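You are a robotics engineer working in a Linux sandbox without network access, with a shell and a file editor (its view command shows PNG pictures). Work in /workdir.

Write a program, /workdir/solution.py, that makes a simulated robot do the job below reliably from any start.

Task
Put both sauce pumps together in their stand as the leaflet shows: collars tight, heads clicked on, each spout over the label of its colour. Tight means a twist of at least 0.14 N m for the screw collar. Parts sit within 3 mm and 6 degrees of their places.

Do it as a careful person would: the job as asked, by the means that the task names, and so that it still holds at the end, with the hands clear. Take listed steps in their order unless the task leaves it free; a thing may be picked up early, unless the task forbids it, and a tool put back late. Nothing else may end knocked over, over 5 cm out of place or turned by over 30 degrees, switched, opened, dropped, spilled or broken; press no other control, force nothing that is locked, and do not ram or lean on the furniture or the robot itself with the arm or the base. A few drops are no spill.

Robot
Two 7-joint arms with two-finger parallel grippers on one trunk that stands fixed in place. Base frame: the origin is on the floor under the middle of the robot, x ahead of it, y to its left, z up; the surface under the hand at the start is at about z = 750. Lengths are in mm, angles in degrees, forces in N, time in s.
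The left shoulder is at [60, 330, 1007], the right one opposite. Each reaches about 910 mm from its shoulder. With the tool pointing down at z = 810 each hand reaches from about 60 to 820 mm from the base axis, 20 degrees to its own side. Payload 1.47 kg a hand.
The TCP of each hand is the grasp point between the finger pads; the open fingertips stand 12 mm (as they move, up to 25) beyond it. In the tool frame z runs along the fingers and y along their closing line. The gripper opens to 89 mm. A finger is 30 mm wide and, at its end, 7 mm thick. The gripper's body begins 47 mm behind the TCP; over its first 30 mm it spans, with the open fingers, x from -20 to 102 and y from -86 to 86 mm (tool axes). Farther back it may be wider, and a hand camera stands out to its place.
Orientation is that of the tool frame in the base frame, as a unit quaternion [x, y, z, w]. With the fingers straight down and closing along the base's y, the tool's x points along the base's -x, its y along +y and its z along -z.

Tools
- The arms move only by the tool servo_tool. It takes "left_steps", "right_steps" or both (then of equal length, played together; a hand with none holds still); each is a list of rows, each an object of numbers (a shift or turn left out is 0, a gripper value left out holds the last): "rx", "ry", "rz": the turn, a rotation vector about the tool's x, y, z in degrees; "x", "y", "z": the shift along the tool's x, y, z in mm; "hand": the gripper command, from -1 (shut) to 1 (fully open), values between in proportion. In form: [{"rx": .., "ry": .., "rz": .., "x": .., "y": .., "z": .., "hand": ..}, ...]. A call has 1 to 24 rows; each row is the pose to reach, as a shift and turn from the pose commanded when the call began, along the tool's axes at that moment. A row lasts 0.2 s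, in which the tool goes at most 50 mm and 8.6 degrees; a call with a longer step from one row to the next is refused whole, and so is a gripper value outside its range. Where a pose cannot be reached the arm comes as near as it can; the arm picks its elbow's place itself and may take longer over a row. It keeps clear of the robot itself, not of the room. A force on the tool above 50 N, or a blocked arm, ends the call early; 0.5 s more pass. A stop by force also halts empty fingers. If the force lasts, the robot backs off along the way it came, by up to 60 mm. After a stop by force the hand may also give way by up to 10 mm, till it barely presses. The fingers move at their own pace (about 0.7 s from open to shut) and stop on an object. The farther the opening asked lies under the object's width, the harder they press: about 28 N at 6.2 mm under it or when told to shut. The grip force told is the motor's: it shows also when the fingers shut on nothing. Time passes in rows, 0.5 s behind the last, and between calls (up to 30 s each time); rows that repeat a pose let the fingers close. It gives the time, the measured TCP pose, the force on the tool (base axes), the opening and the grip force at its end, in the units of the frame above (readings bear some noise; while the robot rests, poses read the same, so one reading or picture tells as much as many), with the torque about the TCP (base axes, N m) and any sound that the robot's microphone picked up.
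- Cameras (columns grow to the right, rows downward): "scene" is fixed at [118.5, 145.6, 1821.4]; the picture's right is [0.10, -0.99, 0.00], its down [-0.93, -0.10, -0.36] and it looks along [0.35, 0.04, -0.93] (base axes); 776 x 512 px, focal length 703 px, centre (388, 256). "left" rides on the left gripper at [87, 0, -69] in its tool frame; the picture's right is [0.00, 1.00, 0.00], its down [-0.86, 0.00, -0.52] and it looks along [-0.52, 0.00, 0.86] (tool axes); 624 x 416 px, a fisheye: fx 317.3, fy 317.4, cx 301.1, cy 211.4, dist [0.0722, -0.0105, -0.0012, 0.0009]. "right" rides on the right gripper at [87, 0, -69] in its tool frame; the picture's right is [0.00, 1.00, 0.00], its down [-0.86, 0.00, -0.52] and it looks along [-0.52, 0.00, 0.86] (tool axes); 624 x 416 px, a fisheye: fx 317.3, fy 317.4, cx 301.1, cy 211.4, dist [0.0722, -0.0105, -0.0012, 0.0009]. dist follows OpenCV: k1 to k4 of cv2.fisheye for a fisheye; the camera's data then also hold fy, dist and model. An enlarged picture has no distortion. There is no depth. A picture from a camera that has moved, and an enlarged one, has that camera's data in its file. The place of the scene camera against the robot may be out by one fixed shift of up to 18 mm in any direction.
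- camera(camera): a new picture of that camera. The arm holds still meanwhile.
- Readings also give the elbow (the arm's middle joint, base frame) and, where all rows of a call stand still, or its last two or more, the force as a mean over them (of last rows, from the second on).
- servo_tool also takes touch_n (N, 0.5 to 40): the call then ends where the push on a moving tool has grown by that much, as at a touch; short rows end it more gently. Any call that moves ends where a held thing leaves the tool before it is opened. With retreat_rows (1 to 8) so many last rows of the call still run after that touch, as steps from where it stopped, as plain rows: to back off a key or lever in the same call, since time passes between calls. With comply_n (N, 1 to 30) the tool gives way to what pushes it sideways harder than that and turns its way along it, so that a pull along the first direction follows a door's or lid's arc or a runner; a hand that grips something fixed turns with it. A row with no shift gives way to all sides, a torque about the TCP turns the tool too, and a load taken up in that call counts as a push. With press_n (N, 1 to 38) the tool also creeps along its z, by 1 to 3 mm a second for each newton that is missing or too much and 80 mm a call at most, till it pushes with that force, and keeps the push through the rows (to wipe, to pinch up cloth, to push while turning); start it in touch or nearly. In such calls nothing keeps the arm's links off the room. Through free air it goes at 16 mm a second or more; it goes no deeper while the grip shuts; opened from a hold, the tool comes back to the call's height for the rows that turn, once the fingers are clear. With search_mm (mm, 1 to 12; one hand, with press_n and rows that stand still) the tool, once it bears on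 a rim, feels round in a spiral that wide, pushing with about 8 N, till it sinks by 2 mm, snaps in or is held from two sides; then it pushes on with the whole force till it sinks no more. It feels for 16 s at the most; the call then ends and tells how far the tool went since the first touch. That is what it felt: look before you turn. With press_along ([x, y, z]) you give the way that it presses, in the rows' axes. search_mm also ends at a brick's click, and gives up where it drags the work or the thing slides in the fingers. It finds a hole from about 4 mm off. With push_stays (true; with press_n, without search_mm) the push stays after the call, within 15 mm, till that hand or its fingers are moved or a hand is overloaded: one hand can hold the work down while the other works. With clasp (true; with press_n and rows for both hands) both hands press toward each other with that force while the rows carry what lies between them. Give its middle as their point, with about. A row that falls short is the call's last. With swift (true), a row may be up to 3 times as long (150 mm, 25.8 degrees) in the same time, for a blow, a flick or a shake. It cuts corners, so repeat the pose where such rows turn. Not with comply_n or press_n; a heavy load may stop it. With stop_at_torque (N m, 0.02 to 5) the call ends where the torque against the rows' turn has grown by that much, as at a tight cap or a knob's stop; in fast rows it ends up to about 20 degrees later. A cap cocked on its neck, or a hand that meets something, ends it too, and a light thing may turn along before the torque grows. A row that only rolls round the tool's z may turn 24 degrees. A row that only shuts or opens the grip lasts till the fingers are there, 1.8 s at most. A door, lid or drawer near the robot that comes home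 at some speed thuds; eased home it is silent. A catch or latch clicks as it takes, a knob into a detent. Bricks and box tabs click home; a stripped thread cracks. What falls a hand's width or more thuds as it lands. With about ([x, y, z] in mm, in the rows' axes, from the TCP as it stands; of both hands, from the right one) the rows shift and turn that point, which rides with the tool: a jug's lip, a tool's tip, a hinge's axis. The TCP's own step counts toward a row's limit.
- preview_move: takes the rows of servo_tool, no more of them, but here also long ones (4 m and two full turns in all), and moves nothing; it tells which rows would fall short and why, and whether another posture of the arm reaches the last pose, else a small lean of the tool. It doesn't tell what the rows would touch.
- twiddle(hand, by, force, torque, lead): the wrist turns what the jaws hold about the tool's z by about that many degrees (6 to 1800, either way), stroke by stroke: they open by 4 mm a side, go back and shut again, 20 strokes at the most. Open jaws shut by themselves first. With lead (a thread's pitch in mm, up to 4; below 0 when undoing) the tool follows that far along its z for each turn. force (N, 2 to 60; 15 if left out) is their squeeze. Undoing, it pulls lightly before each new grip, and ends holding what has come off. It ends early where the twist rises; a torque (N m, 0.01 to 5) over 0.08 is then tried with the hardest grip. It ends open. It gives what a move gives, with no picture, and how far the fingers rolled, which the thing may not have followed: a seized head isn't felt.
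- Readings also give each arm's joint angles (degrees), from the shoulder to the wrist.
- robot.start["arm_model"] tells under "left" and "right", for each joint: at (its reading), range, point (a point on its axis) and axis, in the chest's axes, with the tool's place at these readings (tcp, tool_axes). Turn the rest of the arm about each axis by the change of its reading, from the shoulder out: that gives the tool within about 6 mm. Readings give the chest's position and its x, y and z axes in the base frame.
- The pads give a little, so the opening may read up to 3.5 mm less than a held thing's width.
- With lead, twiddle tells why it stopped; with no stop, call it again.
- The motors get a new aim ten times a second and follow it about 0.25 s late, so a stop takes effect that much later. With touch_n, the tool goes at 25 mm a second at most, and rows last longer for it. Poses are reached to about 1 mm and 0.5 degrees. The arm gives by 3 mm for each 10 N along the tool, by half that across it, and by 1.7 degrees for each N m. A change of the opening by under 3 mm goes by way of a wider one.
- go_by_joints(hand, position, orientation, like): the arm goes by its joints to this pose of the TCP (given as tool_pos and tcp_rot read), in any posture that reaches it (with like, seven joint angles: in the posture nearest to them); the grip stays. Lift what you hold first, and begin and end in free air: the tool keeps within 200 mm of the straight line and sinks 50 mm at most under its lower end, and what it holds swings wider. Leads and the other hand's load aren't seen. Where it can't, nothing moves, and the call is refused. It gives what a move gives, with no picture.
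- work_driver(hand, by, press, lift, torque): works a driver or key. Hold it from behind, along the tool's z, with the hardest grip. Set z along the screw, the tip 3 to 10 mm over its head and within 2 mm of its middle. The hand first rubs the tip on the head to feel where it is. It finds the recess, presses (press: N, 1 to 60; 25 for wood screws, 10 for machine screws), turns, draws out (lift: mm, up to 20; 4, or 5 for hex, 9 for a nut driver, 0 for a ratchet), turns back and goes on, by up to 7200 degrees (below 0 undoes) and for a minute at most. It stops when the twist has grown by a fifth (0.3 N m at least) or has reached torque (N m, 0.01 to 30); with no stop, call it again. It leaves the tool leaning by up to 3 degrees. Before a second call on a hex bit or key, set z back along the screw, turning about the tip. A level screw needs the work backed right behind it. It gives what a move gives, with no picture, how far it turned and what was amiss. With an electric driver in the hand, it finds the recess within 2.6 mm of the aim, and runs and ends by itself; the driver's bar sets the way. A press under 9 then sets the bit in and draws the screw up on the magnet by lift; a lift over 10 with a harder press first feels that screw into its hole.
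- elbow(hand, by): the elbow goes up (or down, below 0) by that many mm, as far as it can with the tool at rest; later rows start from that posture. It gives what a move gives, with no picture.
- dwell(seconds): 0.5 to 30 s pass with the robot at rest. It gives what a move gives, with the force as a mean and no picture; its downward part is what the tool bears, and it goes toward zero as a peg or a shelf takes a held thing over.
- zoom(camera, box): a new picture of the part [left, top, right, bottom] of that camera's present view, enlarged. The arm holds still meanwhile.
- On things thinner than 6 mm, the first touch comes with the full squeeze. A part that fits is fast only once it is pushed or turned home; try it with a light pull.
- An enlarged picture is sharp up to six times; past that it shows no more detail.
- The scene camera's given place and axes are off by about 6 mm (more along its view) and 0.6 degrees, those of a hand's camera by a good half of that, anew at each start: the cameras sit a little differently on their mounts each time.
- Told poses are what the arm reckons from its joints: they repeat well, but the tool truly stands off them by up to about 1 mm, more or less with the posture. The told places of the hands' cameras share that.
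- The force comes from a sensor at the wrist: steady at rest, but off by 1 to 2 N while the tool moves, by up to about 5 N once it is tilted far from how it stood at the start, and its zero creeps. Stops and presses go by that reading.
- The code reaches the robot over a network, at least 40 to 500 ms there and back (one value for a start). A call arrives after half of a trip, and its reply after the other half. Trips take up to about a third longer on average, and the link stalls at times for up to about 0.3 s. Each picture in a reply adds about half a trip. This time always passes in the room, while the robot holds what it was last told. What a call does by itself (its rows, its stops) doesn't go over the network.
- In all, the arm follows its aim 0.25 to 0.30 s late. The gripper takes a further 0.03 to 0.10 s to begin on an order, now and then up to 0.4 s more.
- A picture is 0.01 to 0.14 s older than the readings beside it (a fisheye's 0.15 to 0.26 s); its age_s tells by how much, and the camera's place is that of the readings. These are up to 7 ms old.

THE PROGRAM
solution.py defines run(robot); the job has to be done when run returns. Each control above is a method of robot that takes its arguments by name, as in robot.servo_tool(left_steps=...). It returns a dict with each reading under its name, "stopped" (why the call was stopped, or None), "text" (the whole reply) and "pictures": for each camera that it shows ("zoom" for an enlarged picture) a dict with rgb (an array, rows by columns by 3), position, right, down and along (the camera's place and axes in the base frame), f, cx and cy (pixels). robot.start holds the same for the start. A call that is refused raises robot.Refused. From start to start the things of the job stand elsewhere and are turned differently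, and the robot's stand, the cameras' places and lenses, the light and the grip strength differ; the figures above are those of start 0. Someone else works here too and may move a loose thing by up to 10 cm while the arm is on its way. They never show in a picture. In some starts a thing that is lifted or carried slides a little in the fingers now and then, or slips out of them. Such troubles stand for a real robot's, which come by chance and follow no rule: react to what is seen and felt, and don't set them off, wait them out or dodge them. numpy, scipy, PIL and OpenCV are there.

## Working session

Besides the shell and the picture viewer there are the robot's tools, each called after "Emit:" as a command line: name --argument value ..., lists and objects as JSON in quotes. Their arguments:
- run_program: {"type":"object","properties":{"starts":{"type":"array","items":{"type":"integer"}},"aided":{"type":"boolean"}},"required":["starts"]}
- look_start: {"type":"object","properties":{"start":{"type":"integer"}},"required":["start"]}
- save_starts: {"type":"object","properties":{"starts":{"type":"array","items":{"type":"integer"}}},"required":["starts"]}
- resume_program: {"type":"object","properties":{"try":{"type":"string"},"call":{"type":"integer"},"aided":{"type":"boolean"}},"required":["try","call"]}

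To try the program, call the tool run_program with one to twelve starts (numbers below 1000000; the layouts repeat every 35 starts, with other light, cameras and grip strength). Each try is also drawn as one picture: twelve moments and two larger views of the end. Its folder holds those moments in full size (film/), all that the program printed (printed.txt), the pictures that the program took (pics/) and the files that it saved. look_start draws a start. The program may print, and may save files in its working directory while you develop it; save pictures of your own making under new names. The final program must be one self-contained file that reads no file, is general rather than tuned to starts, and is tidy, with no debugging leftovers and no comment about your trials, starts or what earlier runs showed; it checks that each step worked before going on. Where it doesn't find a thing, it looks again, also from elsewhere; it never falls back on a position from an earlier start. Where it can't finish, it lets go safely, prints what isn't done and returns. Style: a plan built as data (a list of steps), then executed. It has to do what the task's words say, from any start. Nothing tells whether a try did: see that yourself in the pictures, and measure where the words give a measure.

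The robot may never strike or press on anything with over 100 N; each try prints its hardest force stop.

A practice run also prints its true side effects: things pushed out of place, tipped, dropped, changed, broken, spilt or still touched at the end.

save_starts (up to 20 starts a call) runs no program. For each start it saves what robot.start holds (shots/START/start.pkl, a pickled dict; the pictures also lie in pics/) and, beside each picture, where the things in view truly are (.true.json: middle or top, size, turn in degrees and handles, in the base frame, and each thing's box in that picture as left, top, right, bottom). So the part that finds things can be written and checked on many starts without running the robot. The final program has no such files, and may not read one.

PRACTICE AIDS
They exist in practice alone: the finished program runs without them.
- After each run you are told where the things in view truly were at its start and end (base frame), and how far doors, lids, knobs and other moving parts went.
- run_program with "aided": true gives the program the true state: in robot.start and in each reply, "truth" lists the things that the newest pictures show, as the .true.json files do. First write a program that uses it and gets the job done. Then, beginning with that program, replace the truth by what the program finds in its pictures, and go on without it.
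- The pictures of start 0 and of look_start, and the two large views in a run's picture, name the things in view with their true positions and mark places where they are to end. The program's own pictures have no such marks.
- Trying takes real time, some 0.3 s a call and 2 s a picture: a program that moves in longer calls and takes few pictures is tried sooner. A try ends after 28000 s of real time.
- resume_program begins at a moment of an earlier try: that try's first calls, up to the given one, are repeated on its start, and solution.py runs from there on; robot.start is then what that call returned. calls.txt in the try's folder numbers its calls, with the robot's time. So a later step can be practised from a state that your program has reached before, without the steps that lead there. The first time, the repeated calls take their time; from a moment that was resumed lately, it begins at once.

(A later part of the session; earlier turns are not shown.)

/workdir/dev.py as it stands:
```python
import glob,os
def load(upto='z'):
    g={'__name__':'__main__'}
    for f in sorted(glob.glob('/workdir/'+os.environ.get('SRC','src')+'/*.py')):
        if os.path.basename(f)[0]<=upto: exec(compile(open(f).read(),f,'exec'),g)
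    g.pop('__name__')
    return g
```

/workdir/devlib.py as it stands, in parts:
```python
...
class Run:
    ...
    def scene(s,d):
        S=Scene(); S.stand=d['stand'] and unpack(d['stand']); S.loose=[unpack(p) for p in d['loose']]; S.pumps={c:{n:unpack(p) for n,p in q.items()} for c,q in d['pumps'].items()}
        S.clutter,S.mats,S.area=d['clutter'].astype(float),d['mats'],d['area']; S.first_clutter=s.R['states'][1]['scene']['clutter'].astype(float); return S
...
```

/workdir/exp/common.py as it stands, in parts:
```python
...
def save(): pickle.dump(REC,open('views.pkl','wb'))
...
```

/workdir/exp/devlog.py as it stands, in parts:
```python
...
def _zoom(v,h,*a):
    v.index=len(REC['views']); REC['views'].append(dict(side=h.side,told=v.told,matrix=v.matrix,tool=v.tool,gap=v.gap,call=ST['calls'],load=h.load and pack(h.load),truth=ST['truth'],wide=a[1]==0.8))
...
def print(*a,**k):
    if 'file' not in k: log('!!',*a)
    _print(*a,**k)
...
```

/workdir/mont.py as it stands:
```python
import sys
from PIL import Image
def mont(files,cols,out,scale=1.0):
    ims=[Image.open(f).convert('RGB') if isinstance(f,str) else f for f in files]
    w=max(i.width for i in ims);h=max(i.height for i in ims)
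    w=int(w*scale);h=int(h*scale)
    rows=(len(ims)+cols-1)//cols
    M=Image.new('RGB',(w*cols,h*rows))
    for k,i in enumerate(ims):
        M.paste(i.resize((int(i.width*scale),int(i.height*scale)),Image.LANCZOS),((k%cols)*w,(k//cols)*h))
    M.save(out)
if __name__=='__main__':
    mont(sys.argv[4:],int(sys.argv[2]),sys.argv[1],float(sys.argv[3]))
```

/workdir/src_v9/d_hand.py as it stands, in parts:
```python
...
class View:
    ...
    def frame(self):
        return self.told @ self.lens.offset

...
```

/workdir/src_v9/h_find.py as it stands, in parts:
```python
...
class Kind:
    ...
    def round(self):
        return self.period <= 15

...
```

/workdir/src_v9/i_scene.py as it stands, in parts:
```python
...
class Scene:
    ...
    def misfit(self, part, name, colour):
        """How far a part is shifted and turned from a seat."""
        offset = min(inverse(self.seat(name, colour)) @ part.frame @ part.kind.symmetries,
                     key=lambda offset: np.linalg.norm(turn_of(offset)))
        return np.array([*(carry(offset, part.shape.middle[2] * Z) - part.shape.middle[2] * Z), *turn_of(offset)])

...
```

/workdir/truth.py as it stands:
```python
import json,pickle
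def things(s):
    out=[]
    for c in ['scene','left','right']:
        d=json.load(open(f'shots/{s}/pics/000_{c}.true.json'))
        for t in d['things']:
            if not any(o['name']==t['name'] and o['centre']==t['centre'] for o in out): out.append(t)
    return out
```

View /workdir/v/ends_029.png

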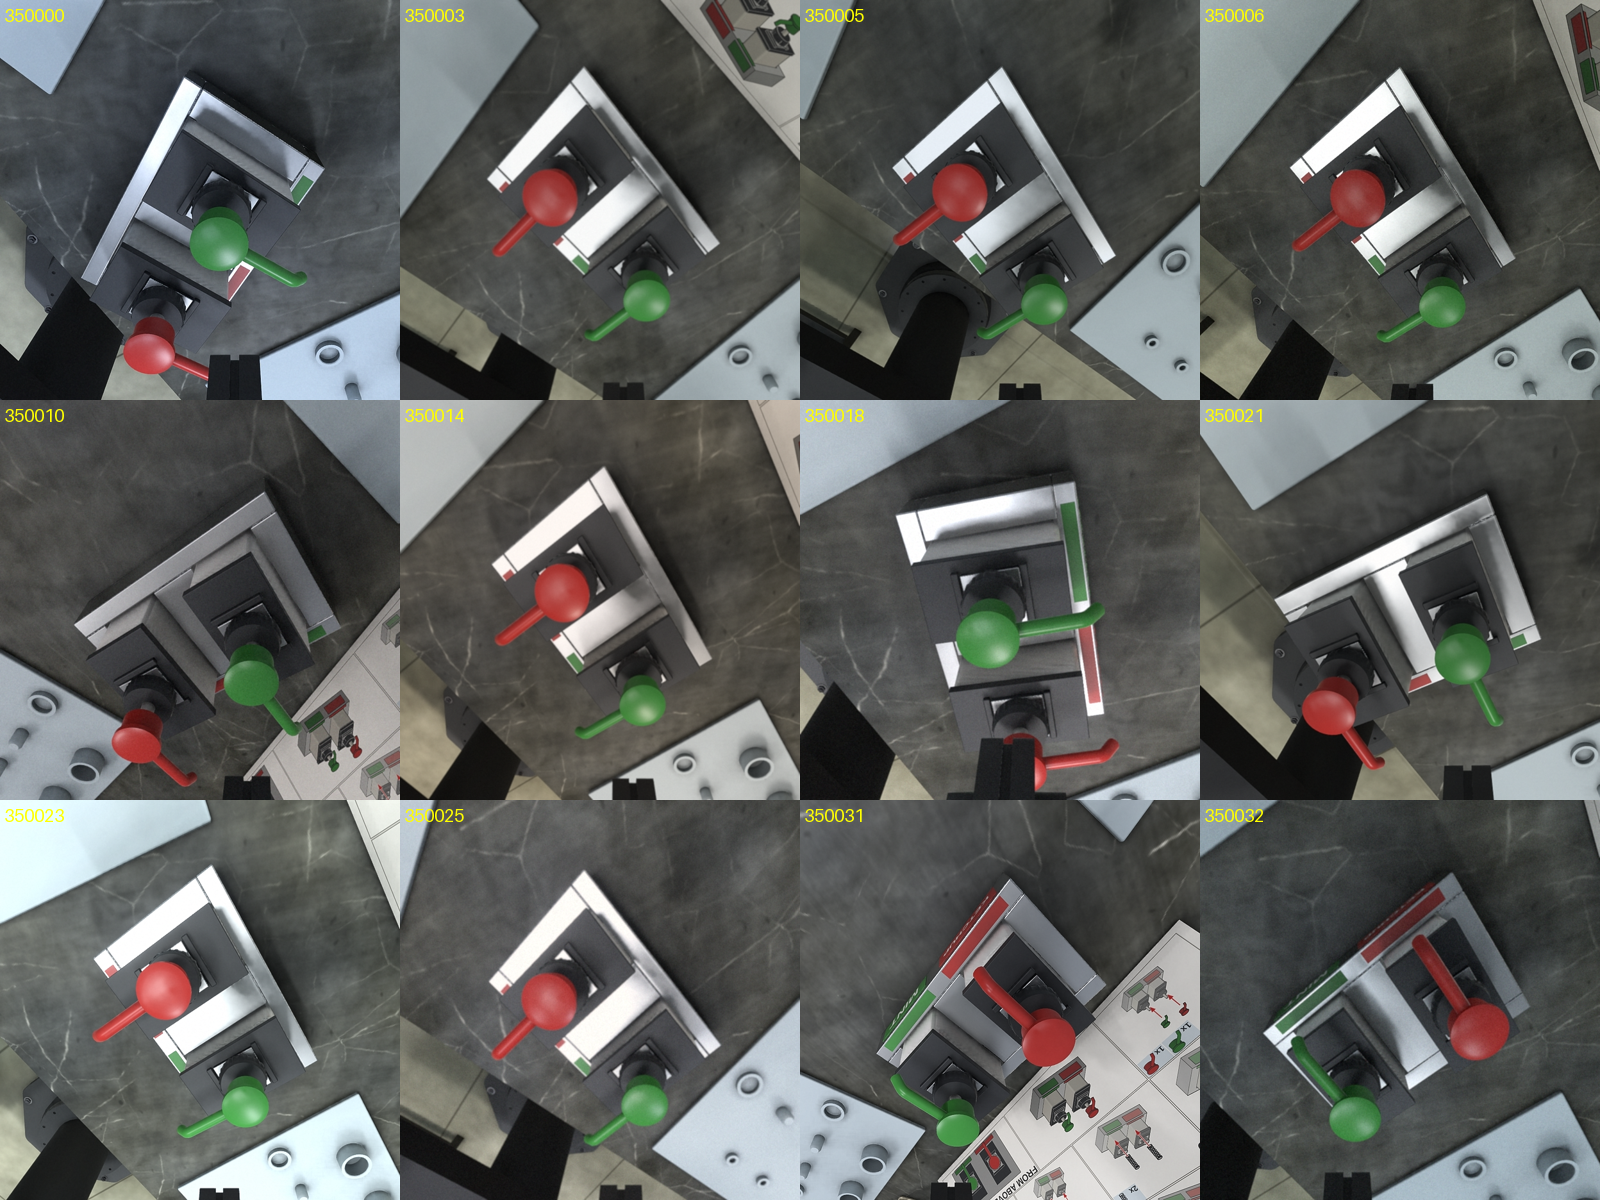

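```bash
cd /workdir && python3 - <<'E'
import glob,os,json,numpy as np
from PIL import Image,ImageDraw
def views(run):
    return sorted(glob.glob(f'runs/{run}/pics/*_zoom.png'),key=lambda f:int(os.path.basename(f).split('_')[0]))
rows=[]
for run,mouths in (('029_start350014',[(615,281,872),(615,190,872)]),('029_start350005',[(514,152,872),(489,63,872)])):
    for m in mouths:
        ims=[]
        for f in views(run):
            d=json.load(open(f.replace('.png','.json'))); p=np.array(m)-d['position']
            x,y,z=p@d['right'],p@d['down'],p@d['along']
            if not 30<z<260: continue
            u,v=d['cx']+d['f']*x/z,d['cy']+d['f']*y/z; r=d['f']*24/z
            if not(r<u<624-r and r<v<624-r): continue
            im=Image.open(f).convert('RGB').crop((u-r,v-r,u+r,v+r)).resize((110,110)); ImageDraw.Draw(im).text((2,2),os.path.basename(f)[:3],fill=(255,255,0)); ims.append(im)
        rows.append(ims[:28])
W=Image.new('RGB',(14*110,8*110))
for j,ims in enumerate(rows):
    for i,im in enumerate(ims): W.paste(im,(110*(i%14),110*(2*j+i//14)))
W.save('v/a.png')
E
```

```text
(no output)
```

View /workdir/v/a.png

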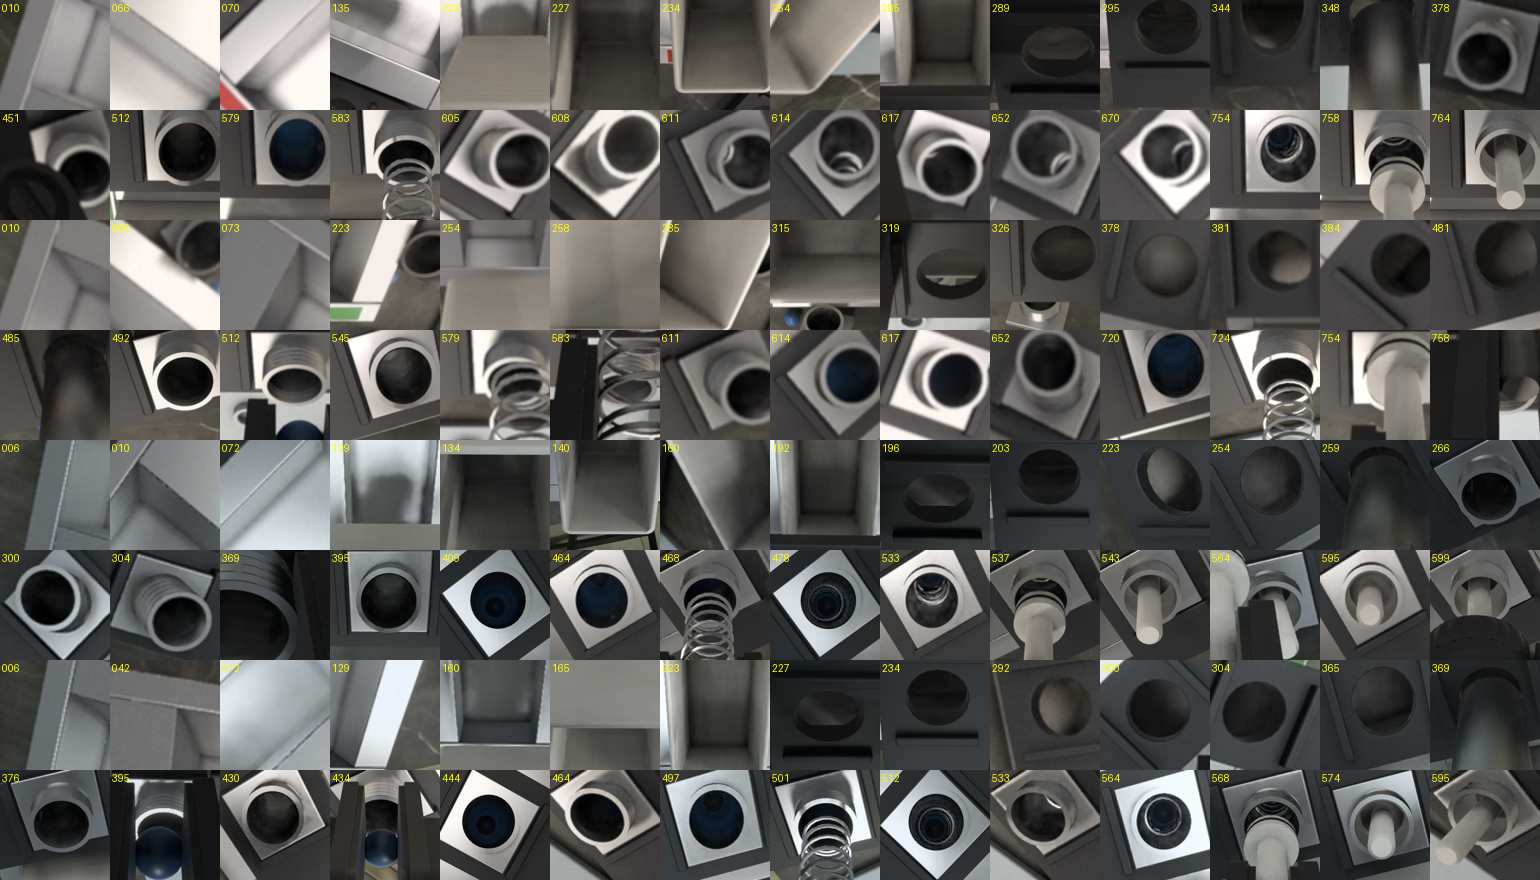

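```bash
cd /workdir && export OMP_NUM_THREADS=1 OPENBLAS_NUM_THREADS=1 PYTHONPATH=.:$PYTHONPATH && cat > t_low2.py <<'E'
from devlib import *
out=[]
for run in sorted(glob.glob('runs/02[28]_*')):
    R=Run(run[5:]); st=R.R['states']
    for a,b in zip(st,st[1:]):
        if a['step'].startswith('tighten'):
            c=a['step'].split()[-2]; S=R.scene(b['scene']); col=S.pumps[c]['collar']
            out.append((round(S.misfit(col,'collar',c)[2],1), round(col.frame[2,3]-S.stand.frame[2,3],1), round(S.pumps[c]['barrel'].frame[2,3]-S.stand.frame[2,3],1)))
print(sorted(out,reverse=True))
E
python3 t_low2.py | sed 's/np.float64//g'; grep -h "twiddle" runs/02[0-8]_*/log.txt | grep stopped | sed 's/.*twiddle \[ *[-0-9.]* *[-0-9.]* *\([0-9.]*\) *\].*gap \([0-9.]*\).*rolled: \([-0-9.]*\).*stopped: \(.*\)/\4/' | sort | uniq -c
```

```text
[((-5.6), (111.3), (15.4)), ((-6.0), (111.5), (16.0)), ((-6.0), (111.3), (15.9)), ((-6.1), (111.8), (16.5)), ((-6.1), (111.6), (16.2)), ((-6.1), (111.5), (16.2)), ((-6.1), (111.4), (16.0)), ((-6.1), (110.8), (15.5)), ((-6.2), (111.9), (16.6)), ((-6.2), (111.4), (16.1)), ((-6.2), (111.4), (16.1)), ((-6.2), (111.3), (16.0)), ((-6.2), (111.3), (16.0)), ((-6.2), (111.2), (15.9)), ((-6.2), (111.2), (15.9)), ((-6.2), (111.2), (15.9)), ((-6.2), (111.1), (15.8)), ((-6.2), (111.0), (15.8)), ((-6.3), (112.0), (16.8)), ((-6.3), (111.4), (16.1)), ((-6.3), (111.3), (16.1)), ((-6.3), (111.3), (16.1)), ((-6.3), (111.2), (15.9)), ((-6.3), (111.1), (16.0)), ((-6.3), (111.1), (15.9)), ((-6.3), (111.1), (15.9)), ((-6.3), (111.0), (15.8)), ((-6.3), (111.0), (15.8)), ((-6.3), (110.9), (15.7)), ((-6.4), (111.8), (16.8)), ((-6.4), (111.4), (16.3)), ((-6.4), (111.4), (16.3)), ((-6.4), (111.3), (16.2)), ((-6.4), (111.3), (16.1)), ((-6.4), (111.2), (16.1)), ((-6.4), (111.2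), (16.1)), ((-6.4), (110.9), (15.8)), ((-6.5), (111.7), (16.7)), ((-6.5), (111.4), (16.4)), ((-6.5), (111.4), (16.4)), ((-6.5), (111.3), (16.3)), ((-6.5), (111.3), (16.2)), ((-6.5), (111.2), (16.2)), ((-6.5), (111.1), (16.1)), ((-6.5), (110.9), (15.8)), ((-6.6), (110.9), (16.0)), ((-6.6), (110.8), (15.9)), ((-6.6), (110.5), (15.7))]
     77 the twist at the wrist rose to the torque asked for']
```

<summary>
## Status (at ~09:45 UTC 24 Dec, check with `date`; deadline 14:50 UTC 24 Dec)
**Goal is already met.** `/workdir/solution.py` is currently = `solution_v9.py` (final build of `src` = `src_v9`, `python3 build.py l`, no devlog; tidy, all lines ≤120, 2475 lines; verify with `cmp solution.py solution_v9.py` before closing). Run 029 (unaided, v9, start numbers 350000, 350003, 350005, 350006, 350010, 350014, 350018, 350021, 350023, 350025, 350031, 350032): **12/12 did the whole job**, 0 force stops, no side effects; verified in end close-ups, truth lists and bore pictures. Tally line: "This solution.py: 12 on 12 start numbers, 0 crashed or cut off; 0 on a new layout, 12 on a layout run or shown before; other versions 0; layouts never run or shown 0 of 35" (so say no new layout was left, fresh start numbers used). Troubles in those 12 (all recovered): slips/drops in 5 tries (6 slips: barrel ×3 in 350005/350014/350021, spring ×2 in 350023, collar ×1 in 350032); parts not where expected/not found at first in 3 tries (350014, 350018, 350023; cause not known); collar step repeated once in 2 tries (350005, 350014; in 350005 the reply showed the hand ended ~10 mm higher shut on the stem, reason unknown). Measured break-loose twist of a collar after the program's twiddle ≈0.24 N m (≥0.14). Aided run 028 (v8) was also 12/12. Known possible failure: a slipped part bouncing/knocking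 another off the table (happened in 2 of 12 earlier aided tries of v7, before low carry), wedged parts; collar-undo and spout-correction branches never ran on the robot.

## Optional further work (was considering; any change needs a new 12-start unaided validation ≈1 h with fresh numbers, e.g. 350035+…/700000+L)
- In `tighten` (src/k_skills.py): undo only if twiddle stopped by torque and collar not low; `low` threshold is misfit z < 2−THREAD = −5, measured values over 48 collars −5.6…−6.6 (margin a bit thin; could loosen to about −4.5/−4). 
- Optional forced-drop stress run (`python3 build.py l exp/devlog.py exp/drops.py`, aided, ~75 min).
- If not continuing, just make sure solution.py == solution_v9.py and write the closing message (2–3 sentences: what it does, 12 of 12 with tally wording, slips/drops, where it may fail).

```bash
cd /workdir && cmp solution.py solution_v9.py && echo same && wc -l solution.py && ls
```

```text
same
2475 solution.py
__pycache__
build.py
dev.py
devlib.py
ed.py
exp
lg.sh
mem.log
memlog.sh
mkresume.py
mont.py
ortho0.py
pics
runs
shots
showfit.py
showrec.py
solution.py
solution_v9.py
src
src_v3
src_v4
src_v5
src_v6
src_v7
src_v7b
src_v8
src_v9
start0
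t_a.py
t_afar.py
t_cal.py
t_cal2.py
t_cal3.py
t_cloud.py
t_col.py
t_col2.py
t_det.py
t_det0.py
t_det2.py
t_dist.py
t_ends.py
t_fit1.py
t_ghost.py
t_h37.py
t_head.py
t_inv.py
t_jar.py
t_last.py
t_lean.py
t_lid14.py
t_low.py
t_low2.py
t_lyjar.py
t_m2.py
t_map.py
t_mat.py
t_mc.py
t_meas.py
t_mem.py
t_open.py
t_p2.py
t_peek.py
t_peek2.py
t_plan.py
t_plu.py
t_re.py
t_reach.py
t_recall.py
t_refit.py
t_scene.py
t_smoke.py
t_spr2.py
t_spring.py
t_str.py
t_take.py
t_vol.py
truth.py
v
```

```bash
cd /workdir && grep -n "def tighten" -A90 solution.py
```

```text
2366:    def tighten(self, colour):
2367-        """Screw a collar down till it is tight; one that binds on the way is undone, to be put on anew."""
2368-        self.fit_part("collar", colour)
2369-        scene, collar = self.scene, self.scene.pumps[colour]["collar"]
2370-        hand, rolled = self.reach_round(collar, 4, 37.2, ALL_ROUND), 0.0
2371-        for _ in range(3):
2372-            reply = hand.checked(self.robot.twiddle(hand=hand.side, by=720, force=20, torque=TWIST, lead=2), True)
2373-            rolled += reply["fingers rolled"]
2374-            if reply["stopped"]:
2375-                break
2376-        sunk = min(rolled / 180, THREAD + scene.misfit(collar, "collar", colour)[2])
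2377-        collar.frame = collar.frame @ shift(z=-sunk)
2378-        self.draw_back(hand, 37.2)
2379-        views = [hand.look_at(collar.corners, 16)]
2380-        for part in (scene.pumps[colour]["barrel"], collar):
2381-            self.track_guide(part, views)
2382-        low = scene.misfit(collar, "collar", colour)[2] < 2 - THREAD
2383-        if low and "torque" in (reply["stopped"] or ""):
2384-            return
2385-        if not low:
2386-            hand = self.reach_round(collar, 4, 37.2, ALL_ROUND)
2387-            hand.checked(self.robot.twiddle(hand=hand.side, by=-min(rolled + 180, 1260), force=40, lead=-2), True)
2388-            self.draw_back(hand, 37.2)
2389-            collar.frame = scene.seat("collar", colour)
2390-        raise Trouble("the collar did not go down tight")
2391-
2392-    def aim_spout(self, colour):
2393-        """See how a head sits, and turn it till it is level with its spout over the label."""
2394-        scene, head = self.scene, self.scene.pumps[colour]["head"]
2395-        for allowed in (2.5, 3.5, 4.5, 5.5):
2396-            views = self.close_ups(np.vstack([scene.stand.corners, head.corners]))
2397-            for part in (scene.stand, head):
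2398-                self.track_fitted(part, views)
2399-            error = scene.misfit(head, "head", colour)[3:]
2400-            if np.linalg.norm(error * (0.7, 0.7, 1)) < allowed:
2401-                return
2402-            hand = self.reach_round(head, 11, 32.9, (0, 180))
2403-            self.pinch(hand, head, 32.9)
2404-            cap = head.frame @ shift(z=21)
2405-            move = pose(scene.seat("head", colour)[:3, :3], cap[:3, 3]) @ inverse(cap)
2406-            hand.glide(move @ hand.pose, touch_n=10)
2407-            head.frame = move @ head.frame
2408-            self.draw_back(hand, 32.9)
2409-        raise Trouble("the spout would not stay over its label")
2410-
2411-
2412-# ---------------------------------------------------------------- the plan
2413-
2414-@dataclass(frozen=True)
2415-class Step:
2416-    words: str
2417-    skill: object
2418-    arguments: tuple = ()
2419-
2420-
2421-def make_plan():
2422-    """The leaflet's steps in their order, each done for both pumps."""
2423-    plan = [Step("find the stand and the parts", Fitter.survey)]
2424-    for name, colour in itertools.product(SEATS, POCKETS):
2425-        plan.append(Step(f"fit the {name} of the {colour} pump", Fitter.fit_part, (name, colour)))
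2426-        if name == "collar":
2427-            plan.append(Step(f"tighten the collar of the {colour} pump", Fitter.tighten, (colour,)))
2428-    for colour in POCKETS:
2429-        plan.append(Step(f"see that the {colour} spout is over its label", Fitter.aim_spout, (colour,)))
2430-    return plan
2431-
2432-
2433-ATTEMPTS, SEARCHES = 12, 3
2434-SETBACKS = (Trouble, ValueError, LookupError, spatial.QhullError, cv2.error)  # pictures that show too little give these
2435-
2436-
2437-def free_hands(fitter):
2438-    """Put back what is held, and draw the open fingers away."""
2439-    for hand in (hand for hand in fitter.hands if not hand.parked):
2440-        if hand.load:
2441-            fitter.set_down(hand, hand.load.origin)
2442-        elif hand.pose[2, 3] < TABLE + 230:
2443-            fitter.draw_back(hand, hand.gap)
2444-
2445-
2446-def carry_out(fitter, step):
2447-    """Do a step, looking again after each trouble; tells whether it is done."""
2448-    troubles, places = [], []
2449-    while len(troubles) < ATTEMPTS and sum(isinstance(trouble, Lost) for trouble in troubles) <= SEARCHES:
2450-        try:
2451-            if troubles:
2452-                free_hands(fitter)
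2453-            while places:
2454-                fitter.look_round(places.pop())
2455-            if troubles and isinstance(troubles[-1], Lost):
2456-                fitter.survey()
```

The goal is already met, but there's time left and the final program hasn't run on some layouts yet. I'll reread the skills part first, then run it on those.

```bash
cd /workdir && wc -l src/*.py && sed -n 1,330p src/k_skills.py
```

```text
   106 src/a_geom.py
    82 src/b_kin.py
   224 src/c_shapes.py
   258 src/d_hand.py
   140 src/e_fit.py
    85 src/f_calib.py
   130 src/g_volume.py
   325 src/h_find.py
   226 src/i_scene.py
   275 src/j_plan.py
   558 src/k_skills.py
    66 src/l_main.py
  2475 total


# ---------------------------------------------------------------- moving about and looking

WAYS = ("likely", "unlikely", "tumbled")  # the ways of resting, in the order of the search


def anywhere(places):
    return np.ones(places.shape[:-1], bool)


class Worker:
    """The robot with what it knows of the scene."""

    def __init__(self, robot):
        self.robot, self.scene = robot, Scene()
        self.hands = [Hand(robot, "left"), Hand(robot, "right")]
        self.chance = np.random.default_rng(1)

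    def travel(self, hand, target):
        """Bring the tool to a pose over the top of everything, with the other arm out of the way."""
        for other in self.hands:
            if other is not hand and not other.parked:
                self.park(other)
        self.cross(hand, target)

    def cross(self, hand, target):
        hand.parked = False
        joints = hand.chain.solve(target)[0][0]
        if not (hand.load and self.carry_low(hand, joints)):
            floor = self.scene.skyline(hand.arc(joints, 30)[:, :3, 3], 130) + (25 if hand.load else 60)
            start, end = hand.above(hand.pose, floor), hand.above(target, floor)
            if hand.miss(start) > 3:
                hand.glide(start)
            joints = hand.chain.solve(end, joints)[0][0]
            if hand.load or not hand.jump(end, joints):
                hand.follow([hand.above(tool, floor) for tool in hand.arc(joints, 30)])
        if hand.miss(target) > 3:
            hand.glide(target)
        if hand.miss(target) > 15:
            raise Trouble(f"the {hand.side} arm fell short of its aim")

    def low_way(self, hand, joints):
        """The poses on the way to a posture that keep the load no higher than what lies under it demands."""
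        way = np.array([hand.pose, *hand.arc(joints, 30)])
        wrist = np.vstack([radius * circle(16) for radius in (85, 125)]) - WRIST * Z
        bulk = carry_each(way, np.vstack([gripper_shape(round(hand.gap)).skin, wrist, hand.load.skin]))
        heights = way[:, 2, 3] + (self.scene.relief(bulk) + 25 - bulk[..., 2]).max(axis=1)
        ramp = np.minimum(0, 50.0 - 50 * np.abs(np.arange(-5, 6)))
        heights = ndimage.grey_dilation(heights, structure=ramp, mode="nearest")
        return [hand.above(moved(tool, (height - tool[2, 3]) * Z), TABLE) for tool, height in zip(way, heights)]

    def carry_low(self, hand, joints):
        """Carry the load where it cannot fall far, if the arm can go that way; tells whether it got there."""
        way = self.low_way(hand, joints)
        if not hand.chain.solve(np.array(way))[1].all():
            return False
        hand.glide(way[0])
        hand.follow(way[1:])
        return hand.miss(way[-1]) <= 4

    def park(self, hand):
        side = 55 * hand.outward
        self.cross(hand, tool_pose(hand.chain.shoulder + 330 * heading(side) + 110 * Z, side - 90 * hand.outward))
        hand.parked = True

    def take_post(self, hand, tools):
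        """Go to the first of some poses that the arm reaches well, to look from there; tells whether there is one."""
        reached = hand.chain.solve(np.array(tools))[1]
        reached &= [hand.bearing(carry(tool, -330 * Z))[1] > 230 for tool in tools]
        if reached.any():
            tool = tools[reached.argmax()]
            self.travel(hand, hand.above(tool, self.scene.skyline(tool[None, :3, 3], 130) + 30))
            if hand.gap > 5:
                hand.grip(0)
        return reached.any()

    @property
    def sighted(self):
        """The hands whose cameras' true places are known."""
        return [hand for hand in self.hands if hand.lens.known] or self.hands

    def hands_for(self, place):
        """The hands, the handier one for a place first."""
        return sorted(self.sighted, key=lambda hand: max(520, hand.bearing(place)[1]) + 100 * hand.parked)

    def view_from(self, eyes):
        """Wide pictures downward from near these places."""
        hands = self.hands if self.scene.area is None else self.sighted
        views, nearest = [], [min(hands, key=lambda hand: hand.bearing(eye)[1]) for eye in eyes]
        for hand in sorted(hands, key=lambda hand: hand.parked):
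            waiting = [eye for eye, other in zip(eyes, nearest) if other is hand]
            while waiting:
                eye = waiting.pop(np.linalg.norm(np.array(waiting) - hand.pose[:3, 3], axis=1).argmin())
                side, way = 1 if len(views) // 2 % 2 else -1, hand.bearing(eye)[0]
                tools = [camera_pose(eye - back * heading(way), way + side * turn, pitch) for back in (0, 50, 100)
                         for turn, pitch in ((60, 25), (90, 20), (120, 15), (40, 25), (20, 30), (0, 40))]
                if self.take_post(hand, tools):
                    views.append(hand.zoom((0, -0.2), 0.8))
        return views

    def close_ups(self, points):
        """Enlarged pictures of some points, from either side."""
        views, centre = [], points.mean(axis=0)
        hand = self.hands_for(centre)[0]
        for side in (-1, 1):
            tools = [tool_pose((0, 0, 0), hand.bearing(centre)[0] + side * turn, pitch)
                     for turn, pitch in ((70, 0), (110, 0), (140, -10), (40, 15), (150, -20), (15, 35))]
            if self.take_post(hand, [moved(tool, centre - carry(tool @ MOUNT, (0, -30, 290))) for tool in tools]):
                views.append(hand.look_at(points, 30))
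        return views

    def survey(self):
        """Look over the whole table: first near the robot, then round the parts found, then beyond them."""
        grid = np.array([(320 + 165 * i, 190 * (j + i % 2 / 2), 0) for i in range(-2, 5) for j in range(-5, 7)])
        grid += self.chance.uniform(-22, 22, grid.shape) * (1, 1, 0)
        distance = np.min([np.linalg.norm((grid - hand.chain.shoulder)[:, :2], axis=1) for hand in self.hands], axis=0)
        scene, views, unseen = self.scene, [], (distance > 240) & (distance < 900)
        area = scene.area
        for margin, height in ((0, 1130), (100, 1130), (230, 1190))[area is not None:]:
            if area is None:
                wanted = (grid[:, 0] > 250) & (distance < 470 + margin) & (np.abs(grid[:, 1] - 50) < 600)
            else:
                wanted = inside(area, grid) > -margin
            views += self.view_from(grid[wanted & unseen] + height * Z)
            unseen &= ~wanted
            if scene.area is None and margin <= 100:
                calibrate(views)
                balance_colours(views)
                scene.stand, scene.loose = None, []
            self.take_in(views, rough=margin == 0)
            if scene.area is None and len(scene.parts) > 2:
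                area = np.vstack([part.corners[:, :2] for part in scene.parts])
            if margin and not scene.missing():
                break
        if not scene.stand:
            raise Trouble("the stand was not found")
        if scene.area is None:
            scene.area, scene.mats, scene.first_clutter = area, find_mats(views, area), scene.clutter

    def look_round(self, place):
        """Look again at all that lies near a place."""
        first = self.chance.uniform(0, 72)
        views = self.view_from([place * (1, 1, 0) + 115 * heading(first + 72 * k) + 1090 * Z for k in range(5)])
        if len(views) > 2:
            self.take_in(views, lambda places: np.linalg.norm(places[..., :2] - place[:2], axis=-1) < 190)

    def take_in(self, views, concerned=anywhere, rough=False):
        """Bring the scene up to date from wide pictures, and look closer at what they leave in doubt."""
        scene, volume = self.scene, Volume(views)
        scene.renew_clutter(volume.cloud, concerned)
        self.find_stand(volume, views, concerned)
        hints = []
        for part in [part for part in scene.loose if concerned(part.middle) and len(views_of(part.middle, views)) > 2]:
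            scene.loose.remove(part)
            seen = identify(part.kind, part.frame, views_of(part.middle, views), scene.parts)
            unmoved = np.linalg.norm(seen.middle - part.middle) < 4 and abs(seen.tilt - part.tilt) < 15
            (scene.loose if unmoved and seen.belief > 0.8 else hints).append(seen)
        hints += [examine(part.kind, part.frame, views_of(part.middle, views), (2, 2, 3, 2, 2, 3), scene.parts)
                  for part in scene.open_seats() if part.kind in scene.missing() and part.kind.name not in SUNK]
        settled = scene.area is not None
        searches = [(WAYS[:1], ()), (WAYS[1:2], ())][:2 - rough]
        if settled:
            searches += [(WAYS, (GROUND, heap)) for heap in scene.new_heaps(concerned)]
            searches += [(WAYS[:2], (level, outline)) for outline, level in scene.decks()] + [(WAYS[2:], ())]
        for number, (ways, where) in enumerate(searches, 1):
            for kind, count in scene.missing().items():
                groups = [rests for way in ways for rests in getattr(kind, way) if kind is not KINDS["stand"]]
                hints += candidates(volume, views, kind, groups, count, scene.parts, *where)
            urgent = PROMISING if settled and number < len(searches) else 0
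            self.accept([part for part in hints if part.belief >= urgent], views,
                        SEEN if rough else np.inf if settled or number > 1 else PLAIN)
            hints = [part for part in hints if part.belief < urgent]
        scene.renew_clutter(volume.cloud, concerned)

    def find_stand(self, volume, views, concerned):
        scene, kind, seen = self.scene, KINDS["stand"], []
        if scene.stand:
            near = views_of(scene.stand.middle, views)
            if len(near) < 3 or not concerned(scene.stand.middle):
                return
            seen = [identify(kind, scene.stand.frame, near, scene.fitted)]
        if not seen or seen[0].belief < SEEN:
            seen += candidates(volume, views, kind, kind.likely, 1, [])
        best = max(seen, key=by_merit, default=None)
        if best and best.belief >= SEEN:
            scene.place_stand(best.frame)

    def accept(self, hints, views, plain):
        """Take the best of some possible parts into the scene, as far as their kinds are missing."""
        scene, refuted = self.scene, []
        for part in sorted(hints, key=by_merit, reverse=True):
            alike = [other for other in refuted if other.kind is part.kind]
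            if part.kind not in scene.missing() or not scene.admits(part) or any(map(part.overlaps, alike)):
                continue
            upset = plain > SEEN and part.kind.waist and part.tilt > 60
            if part.belief >= plain and not upset:
                scene.loose.append(part)
            elif plain > SEEN and len(alike) < 2 + (scene.area is not None):
                seen = scrutinise(part, self.close_ups(part.corners), scene.parts)
                wide = views_of(seen.middle, views)
                afar = examine(part.kind, seen.frame, wide, (1, 1, 1.5, 1, 1, 1), scene.parts, 4)
                wire = part.kind.name == "spring" and seen.belief >= STRIKING
                borne_out = wire or (seen.belief >= NEAR and afar.belief >= 0.9 * min(1, part.belief))
                scene.loose.append(seen) if borne_out and scene.admits(seen) else refuted.append(part)

    def refit(self, part, views, slack, anchor=None, blockers=None):
        """The part as the views show it: near where it is thought to be, or else farther off."""
        blockers = self.scene.others(part) if blockers is None else blockers
        near = examine(part.kind, part.frame, views, slack, blockers, 4, anchor)
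        rivals = [examine(part.kind, part.frame, views, 2.5 * np.array(slack), blockers, 10, anchor)]
        rivals += [examine(part.kind, near.frame @ twin, views, slack, blockers, 4, anchor)
                   for twin in part.kind.twins[:2]]
        return max([near] + rivals, key=lambda seen: seen.belief * (1.1 if seen is near else 1))

    def track(self, part, views):
        """Correct a loose part's pose; gives the move by which it was out."""
        seen = self.refit(part, views, (1.5, 1.5, 1.5, 2, 2, 2))
        if seen.belief < NEAR or belief_in(seen.kind, seen.frame, views[-1:], self.scene.others(part)) < SEEN:
            self.scene.loose.remove(part)
            raise Trouble(f"the {part.kind.name} is not where it was thought to be", part.middle)
        seen.frame = self.scene.grounded(seen)
        double = right_way_up(seen, views, self.scene.others(part))
        move, part.frame = part.kind.displacement(part.frame, seen.frame), double.frame
        if double is not seen:
            raise Trouble(f"the {part.kind.name} lies the other way up")
        return move

    def track_load(self, hand, view):
        """Correct the load's pose in the fingers, where it may have slid or swung."""
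        kind, closing, slack = hand.load.kind, hand.pose[:3, 1], (1.5, 0.4, 1.2, 1, 3, 2)
        anchor = hand.pose @ shift(z=finger_tip(hand.gap) - 6)
        seen = self.refit(Part(kind, hand.held), [view], slack, anchor, ())
        slides = [moved(anchor @ spin(Y, swing) @ inverse(anchor) @ hand.held, -drop * unit(Z - closing[2] * closing))
                  for drop in (0, 6, 12, 18, 24) for swing in ((0,) if kind.name == "ball" else (-30, -15, 0, 15, 30))]
        slid = max((examine(kind, frame, [view], (2.5, 0.4, 2.5, 1, 6, 2), (), 8, anchor) for frame in slides),
                   key=lambda part: part.belief)
        if slid.belief > 1.2 * seen.belief:
            seen = self.refit(slid, [view], slack, anchor, ())
        if seen.belief < SEEN:
            raise Trouble(f"the {kind.name} does not lie in the fingers as it should")
        hand.load.frame = inverse(hand.pose) @ seen.frame

    def track_fitted(self, part, views):
        """Correct the pose of the stand or of a part in it, and take the rest along; gives the part's move."""
        scene, top = self.scene, part.shape.corners[:, 2].max()
        if part.kind.name == "plunger":
            colour = next(colour for colour, pump in scene.pumps.items() if part in pump.values())
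            part.frame = scene.seat("plunger", colour)
            seen = self.refit(part, views, (0.4, 0.4, 0.6, 1.5, 1.5, 1), aligned(part.frame) @ shift(z=6))
        else:
            sway = 2 if "head" in part.kind.name else 0.3
            seen = self.refit(part, views, (1.5, 1.5, 0.6, sway, sway, 1), aligned(part.frame) @ shift(z=top))
        if seen.belief < SEEN:
            raise Trouble(f"the {part.kind.name} is not where it was thought to be", scene.stand.middle)
        move = part.kind.displacement(part.frame, seen.frame)
        if part is scene.stand:
            scene.place_stand(seen.frame)
            return move
        if part.kind.name != "plunger":
            scene.place_stand(moved(scene.stand.frame, (seen.frame - part.frame)[:3, 3] * (1, 1, 0)))
        part.frame = seen.frame
        return move


# ---------------------------------------------------------------- handling the parts

TOUCH = 4.0
FEELING = [(0, 0, 0), (1.2, 0, 0), (-1.2, 0, 0), (0, 1.1, 2), (0, -1.1, -2), (2.4, 0, -3), (-2.4, 0, 3)]
MOST_GRASPS = 6
TWIST = 0.25  # N m
THREAD = 7.0  # how far a collar sinks till it is tight


def tool_for(hand, frame):
    """The tool's pose that brings the load to a pose."""
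    nominal = frame @ hand.load.grasp
    return hand.load.kind.displacement(nominal @ hand.load.frame, frame) @ nominal


def lowest_tip(tool, width):
    return carry(tool, fingertips([width])[0])[:, 2].min()


class Fitter(Worker):
    """The robot's skills with the pumps' parts."""

    def __init__(self, robot):
        super().__init__(robot)
        self.failed = []  # grasps that did not work

    def close_in(self, hand, part, tool, width, track):
        """Come in round a part with open fingers, looking on the way; gives the tool's pose round it."""
        views = []
        self.travel(hand, hand.above(tool @ shift(z=-HOVER), TABLE + 125))
        hand.grip(width + OPENING + 8)
        for back in (HOVER, 40):
            if views and hand.glide(hand.above(tool @ shift(z=-back), TABLE), 10, touch_n=TOUCH)["stopped"]:
                raise Trouble(f"something is in the way of the {part.kind.name}", part.middle)
            views.append(hand.look_at(part.corners, 12))
            tool = track(part, views) @ tool
        soles = carry(tool, fingertips([width])[0])
        tool = moved(tool, np.clip(1.2 - (soles[:, 2] - self.scene.ground(soles)).min(), 0, 2) * Z)
        hand.grip(width + OPENING)
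        stops = self.snug_way(hand, part, tool) if width + 4 > OPEN_GAP else [tool @ shift(z=-30), tool]
        hand.follow([step for a, b in zip([hand.pose] + stops, stops) for step in straight(a, b, 4, 2)], touch_n=TOUCH)
        if hand.miss(stops[-1]) > 4:
            raise Trouble(f"the fingers did not get round the {part.kind.name}", part.middle)
        return tool

    def snug_way(self, hand, part, tool):
        """The way round a part that all but fills the opening: one finger nudges it, then the other comes down."""
        side = min((1, -1), key=lambda side: hand.stretch(tool @ spin(X, 8 * side)) + self.chance.uniform(0, 60))
        tip = shift(0, side * OPEN_GAP / 2, finger_tip(OPEN_GAP))
        slant, level = tip @ spin(X, 8 * side) @ inverse(tip), np.eye(4)
        edge = (part.corners[:, 2].max() - 4.5 - lowest_tip(tool, OPEN_GAP)) / tool[2, 2]
        steps = [(3.5, edge - 15, slant), (3.5, edge, slant)] + [(-2.5, edge, slant)] * 2
        steps += [(-2.5, edge, level)] * 2 + [(-2.5, 0, level)]
        return [tool @ shift(0, side * y, z) @ turn for y, z, turn in steps]

    def pinch(self, hand, part, width):
        hand.grip(0)
        if not least_gap(width) < hand.gap < width + 3.5:
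            raise Trouble(f"the fingers did not close well on the {part.kind.name}", part.middle)

    def draw_back(self, hand, width):
        """Open the fingers and take them away."""
        hand.grip(width + OPENING)
        hand.glide(hand.above(hand.pose @ shift(z=-70), TABLE), 15)
```

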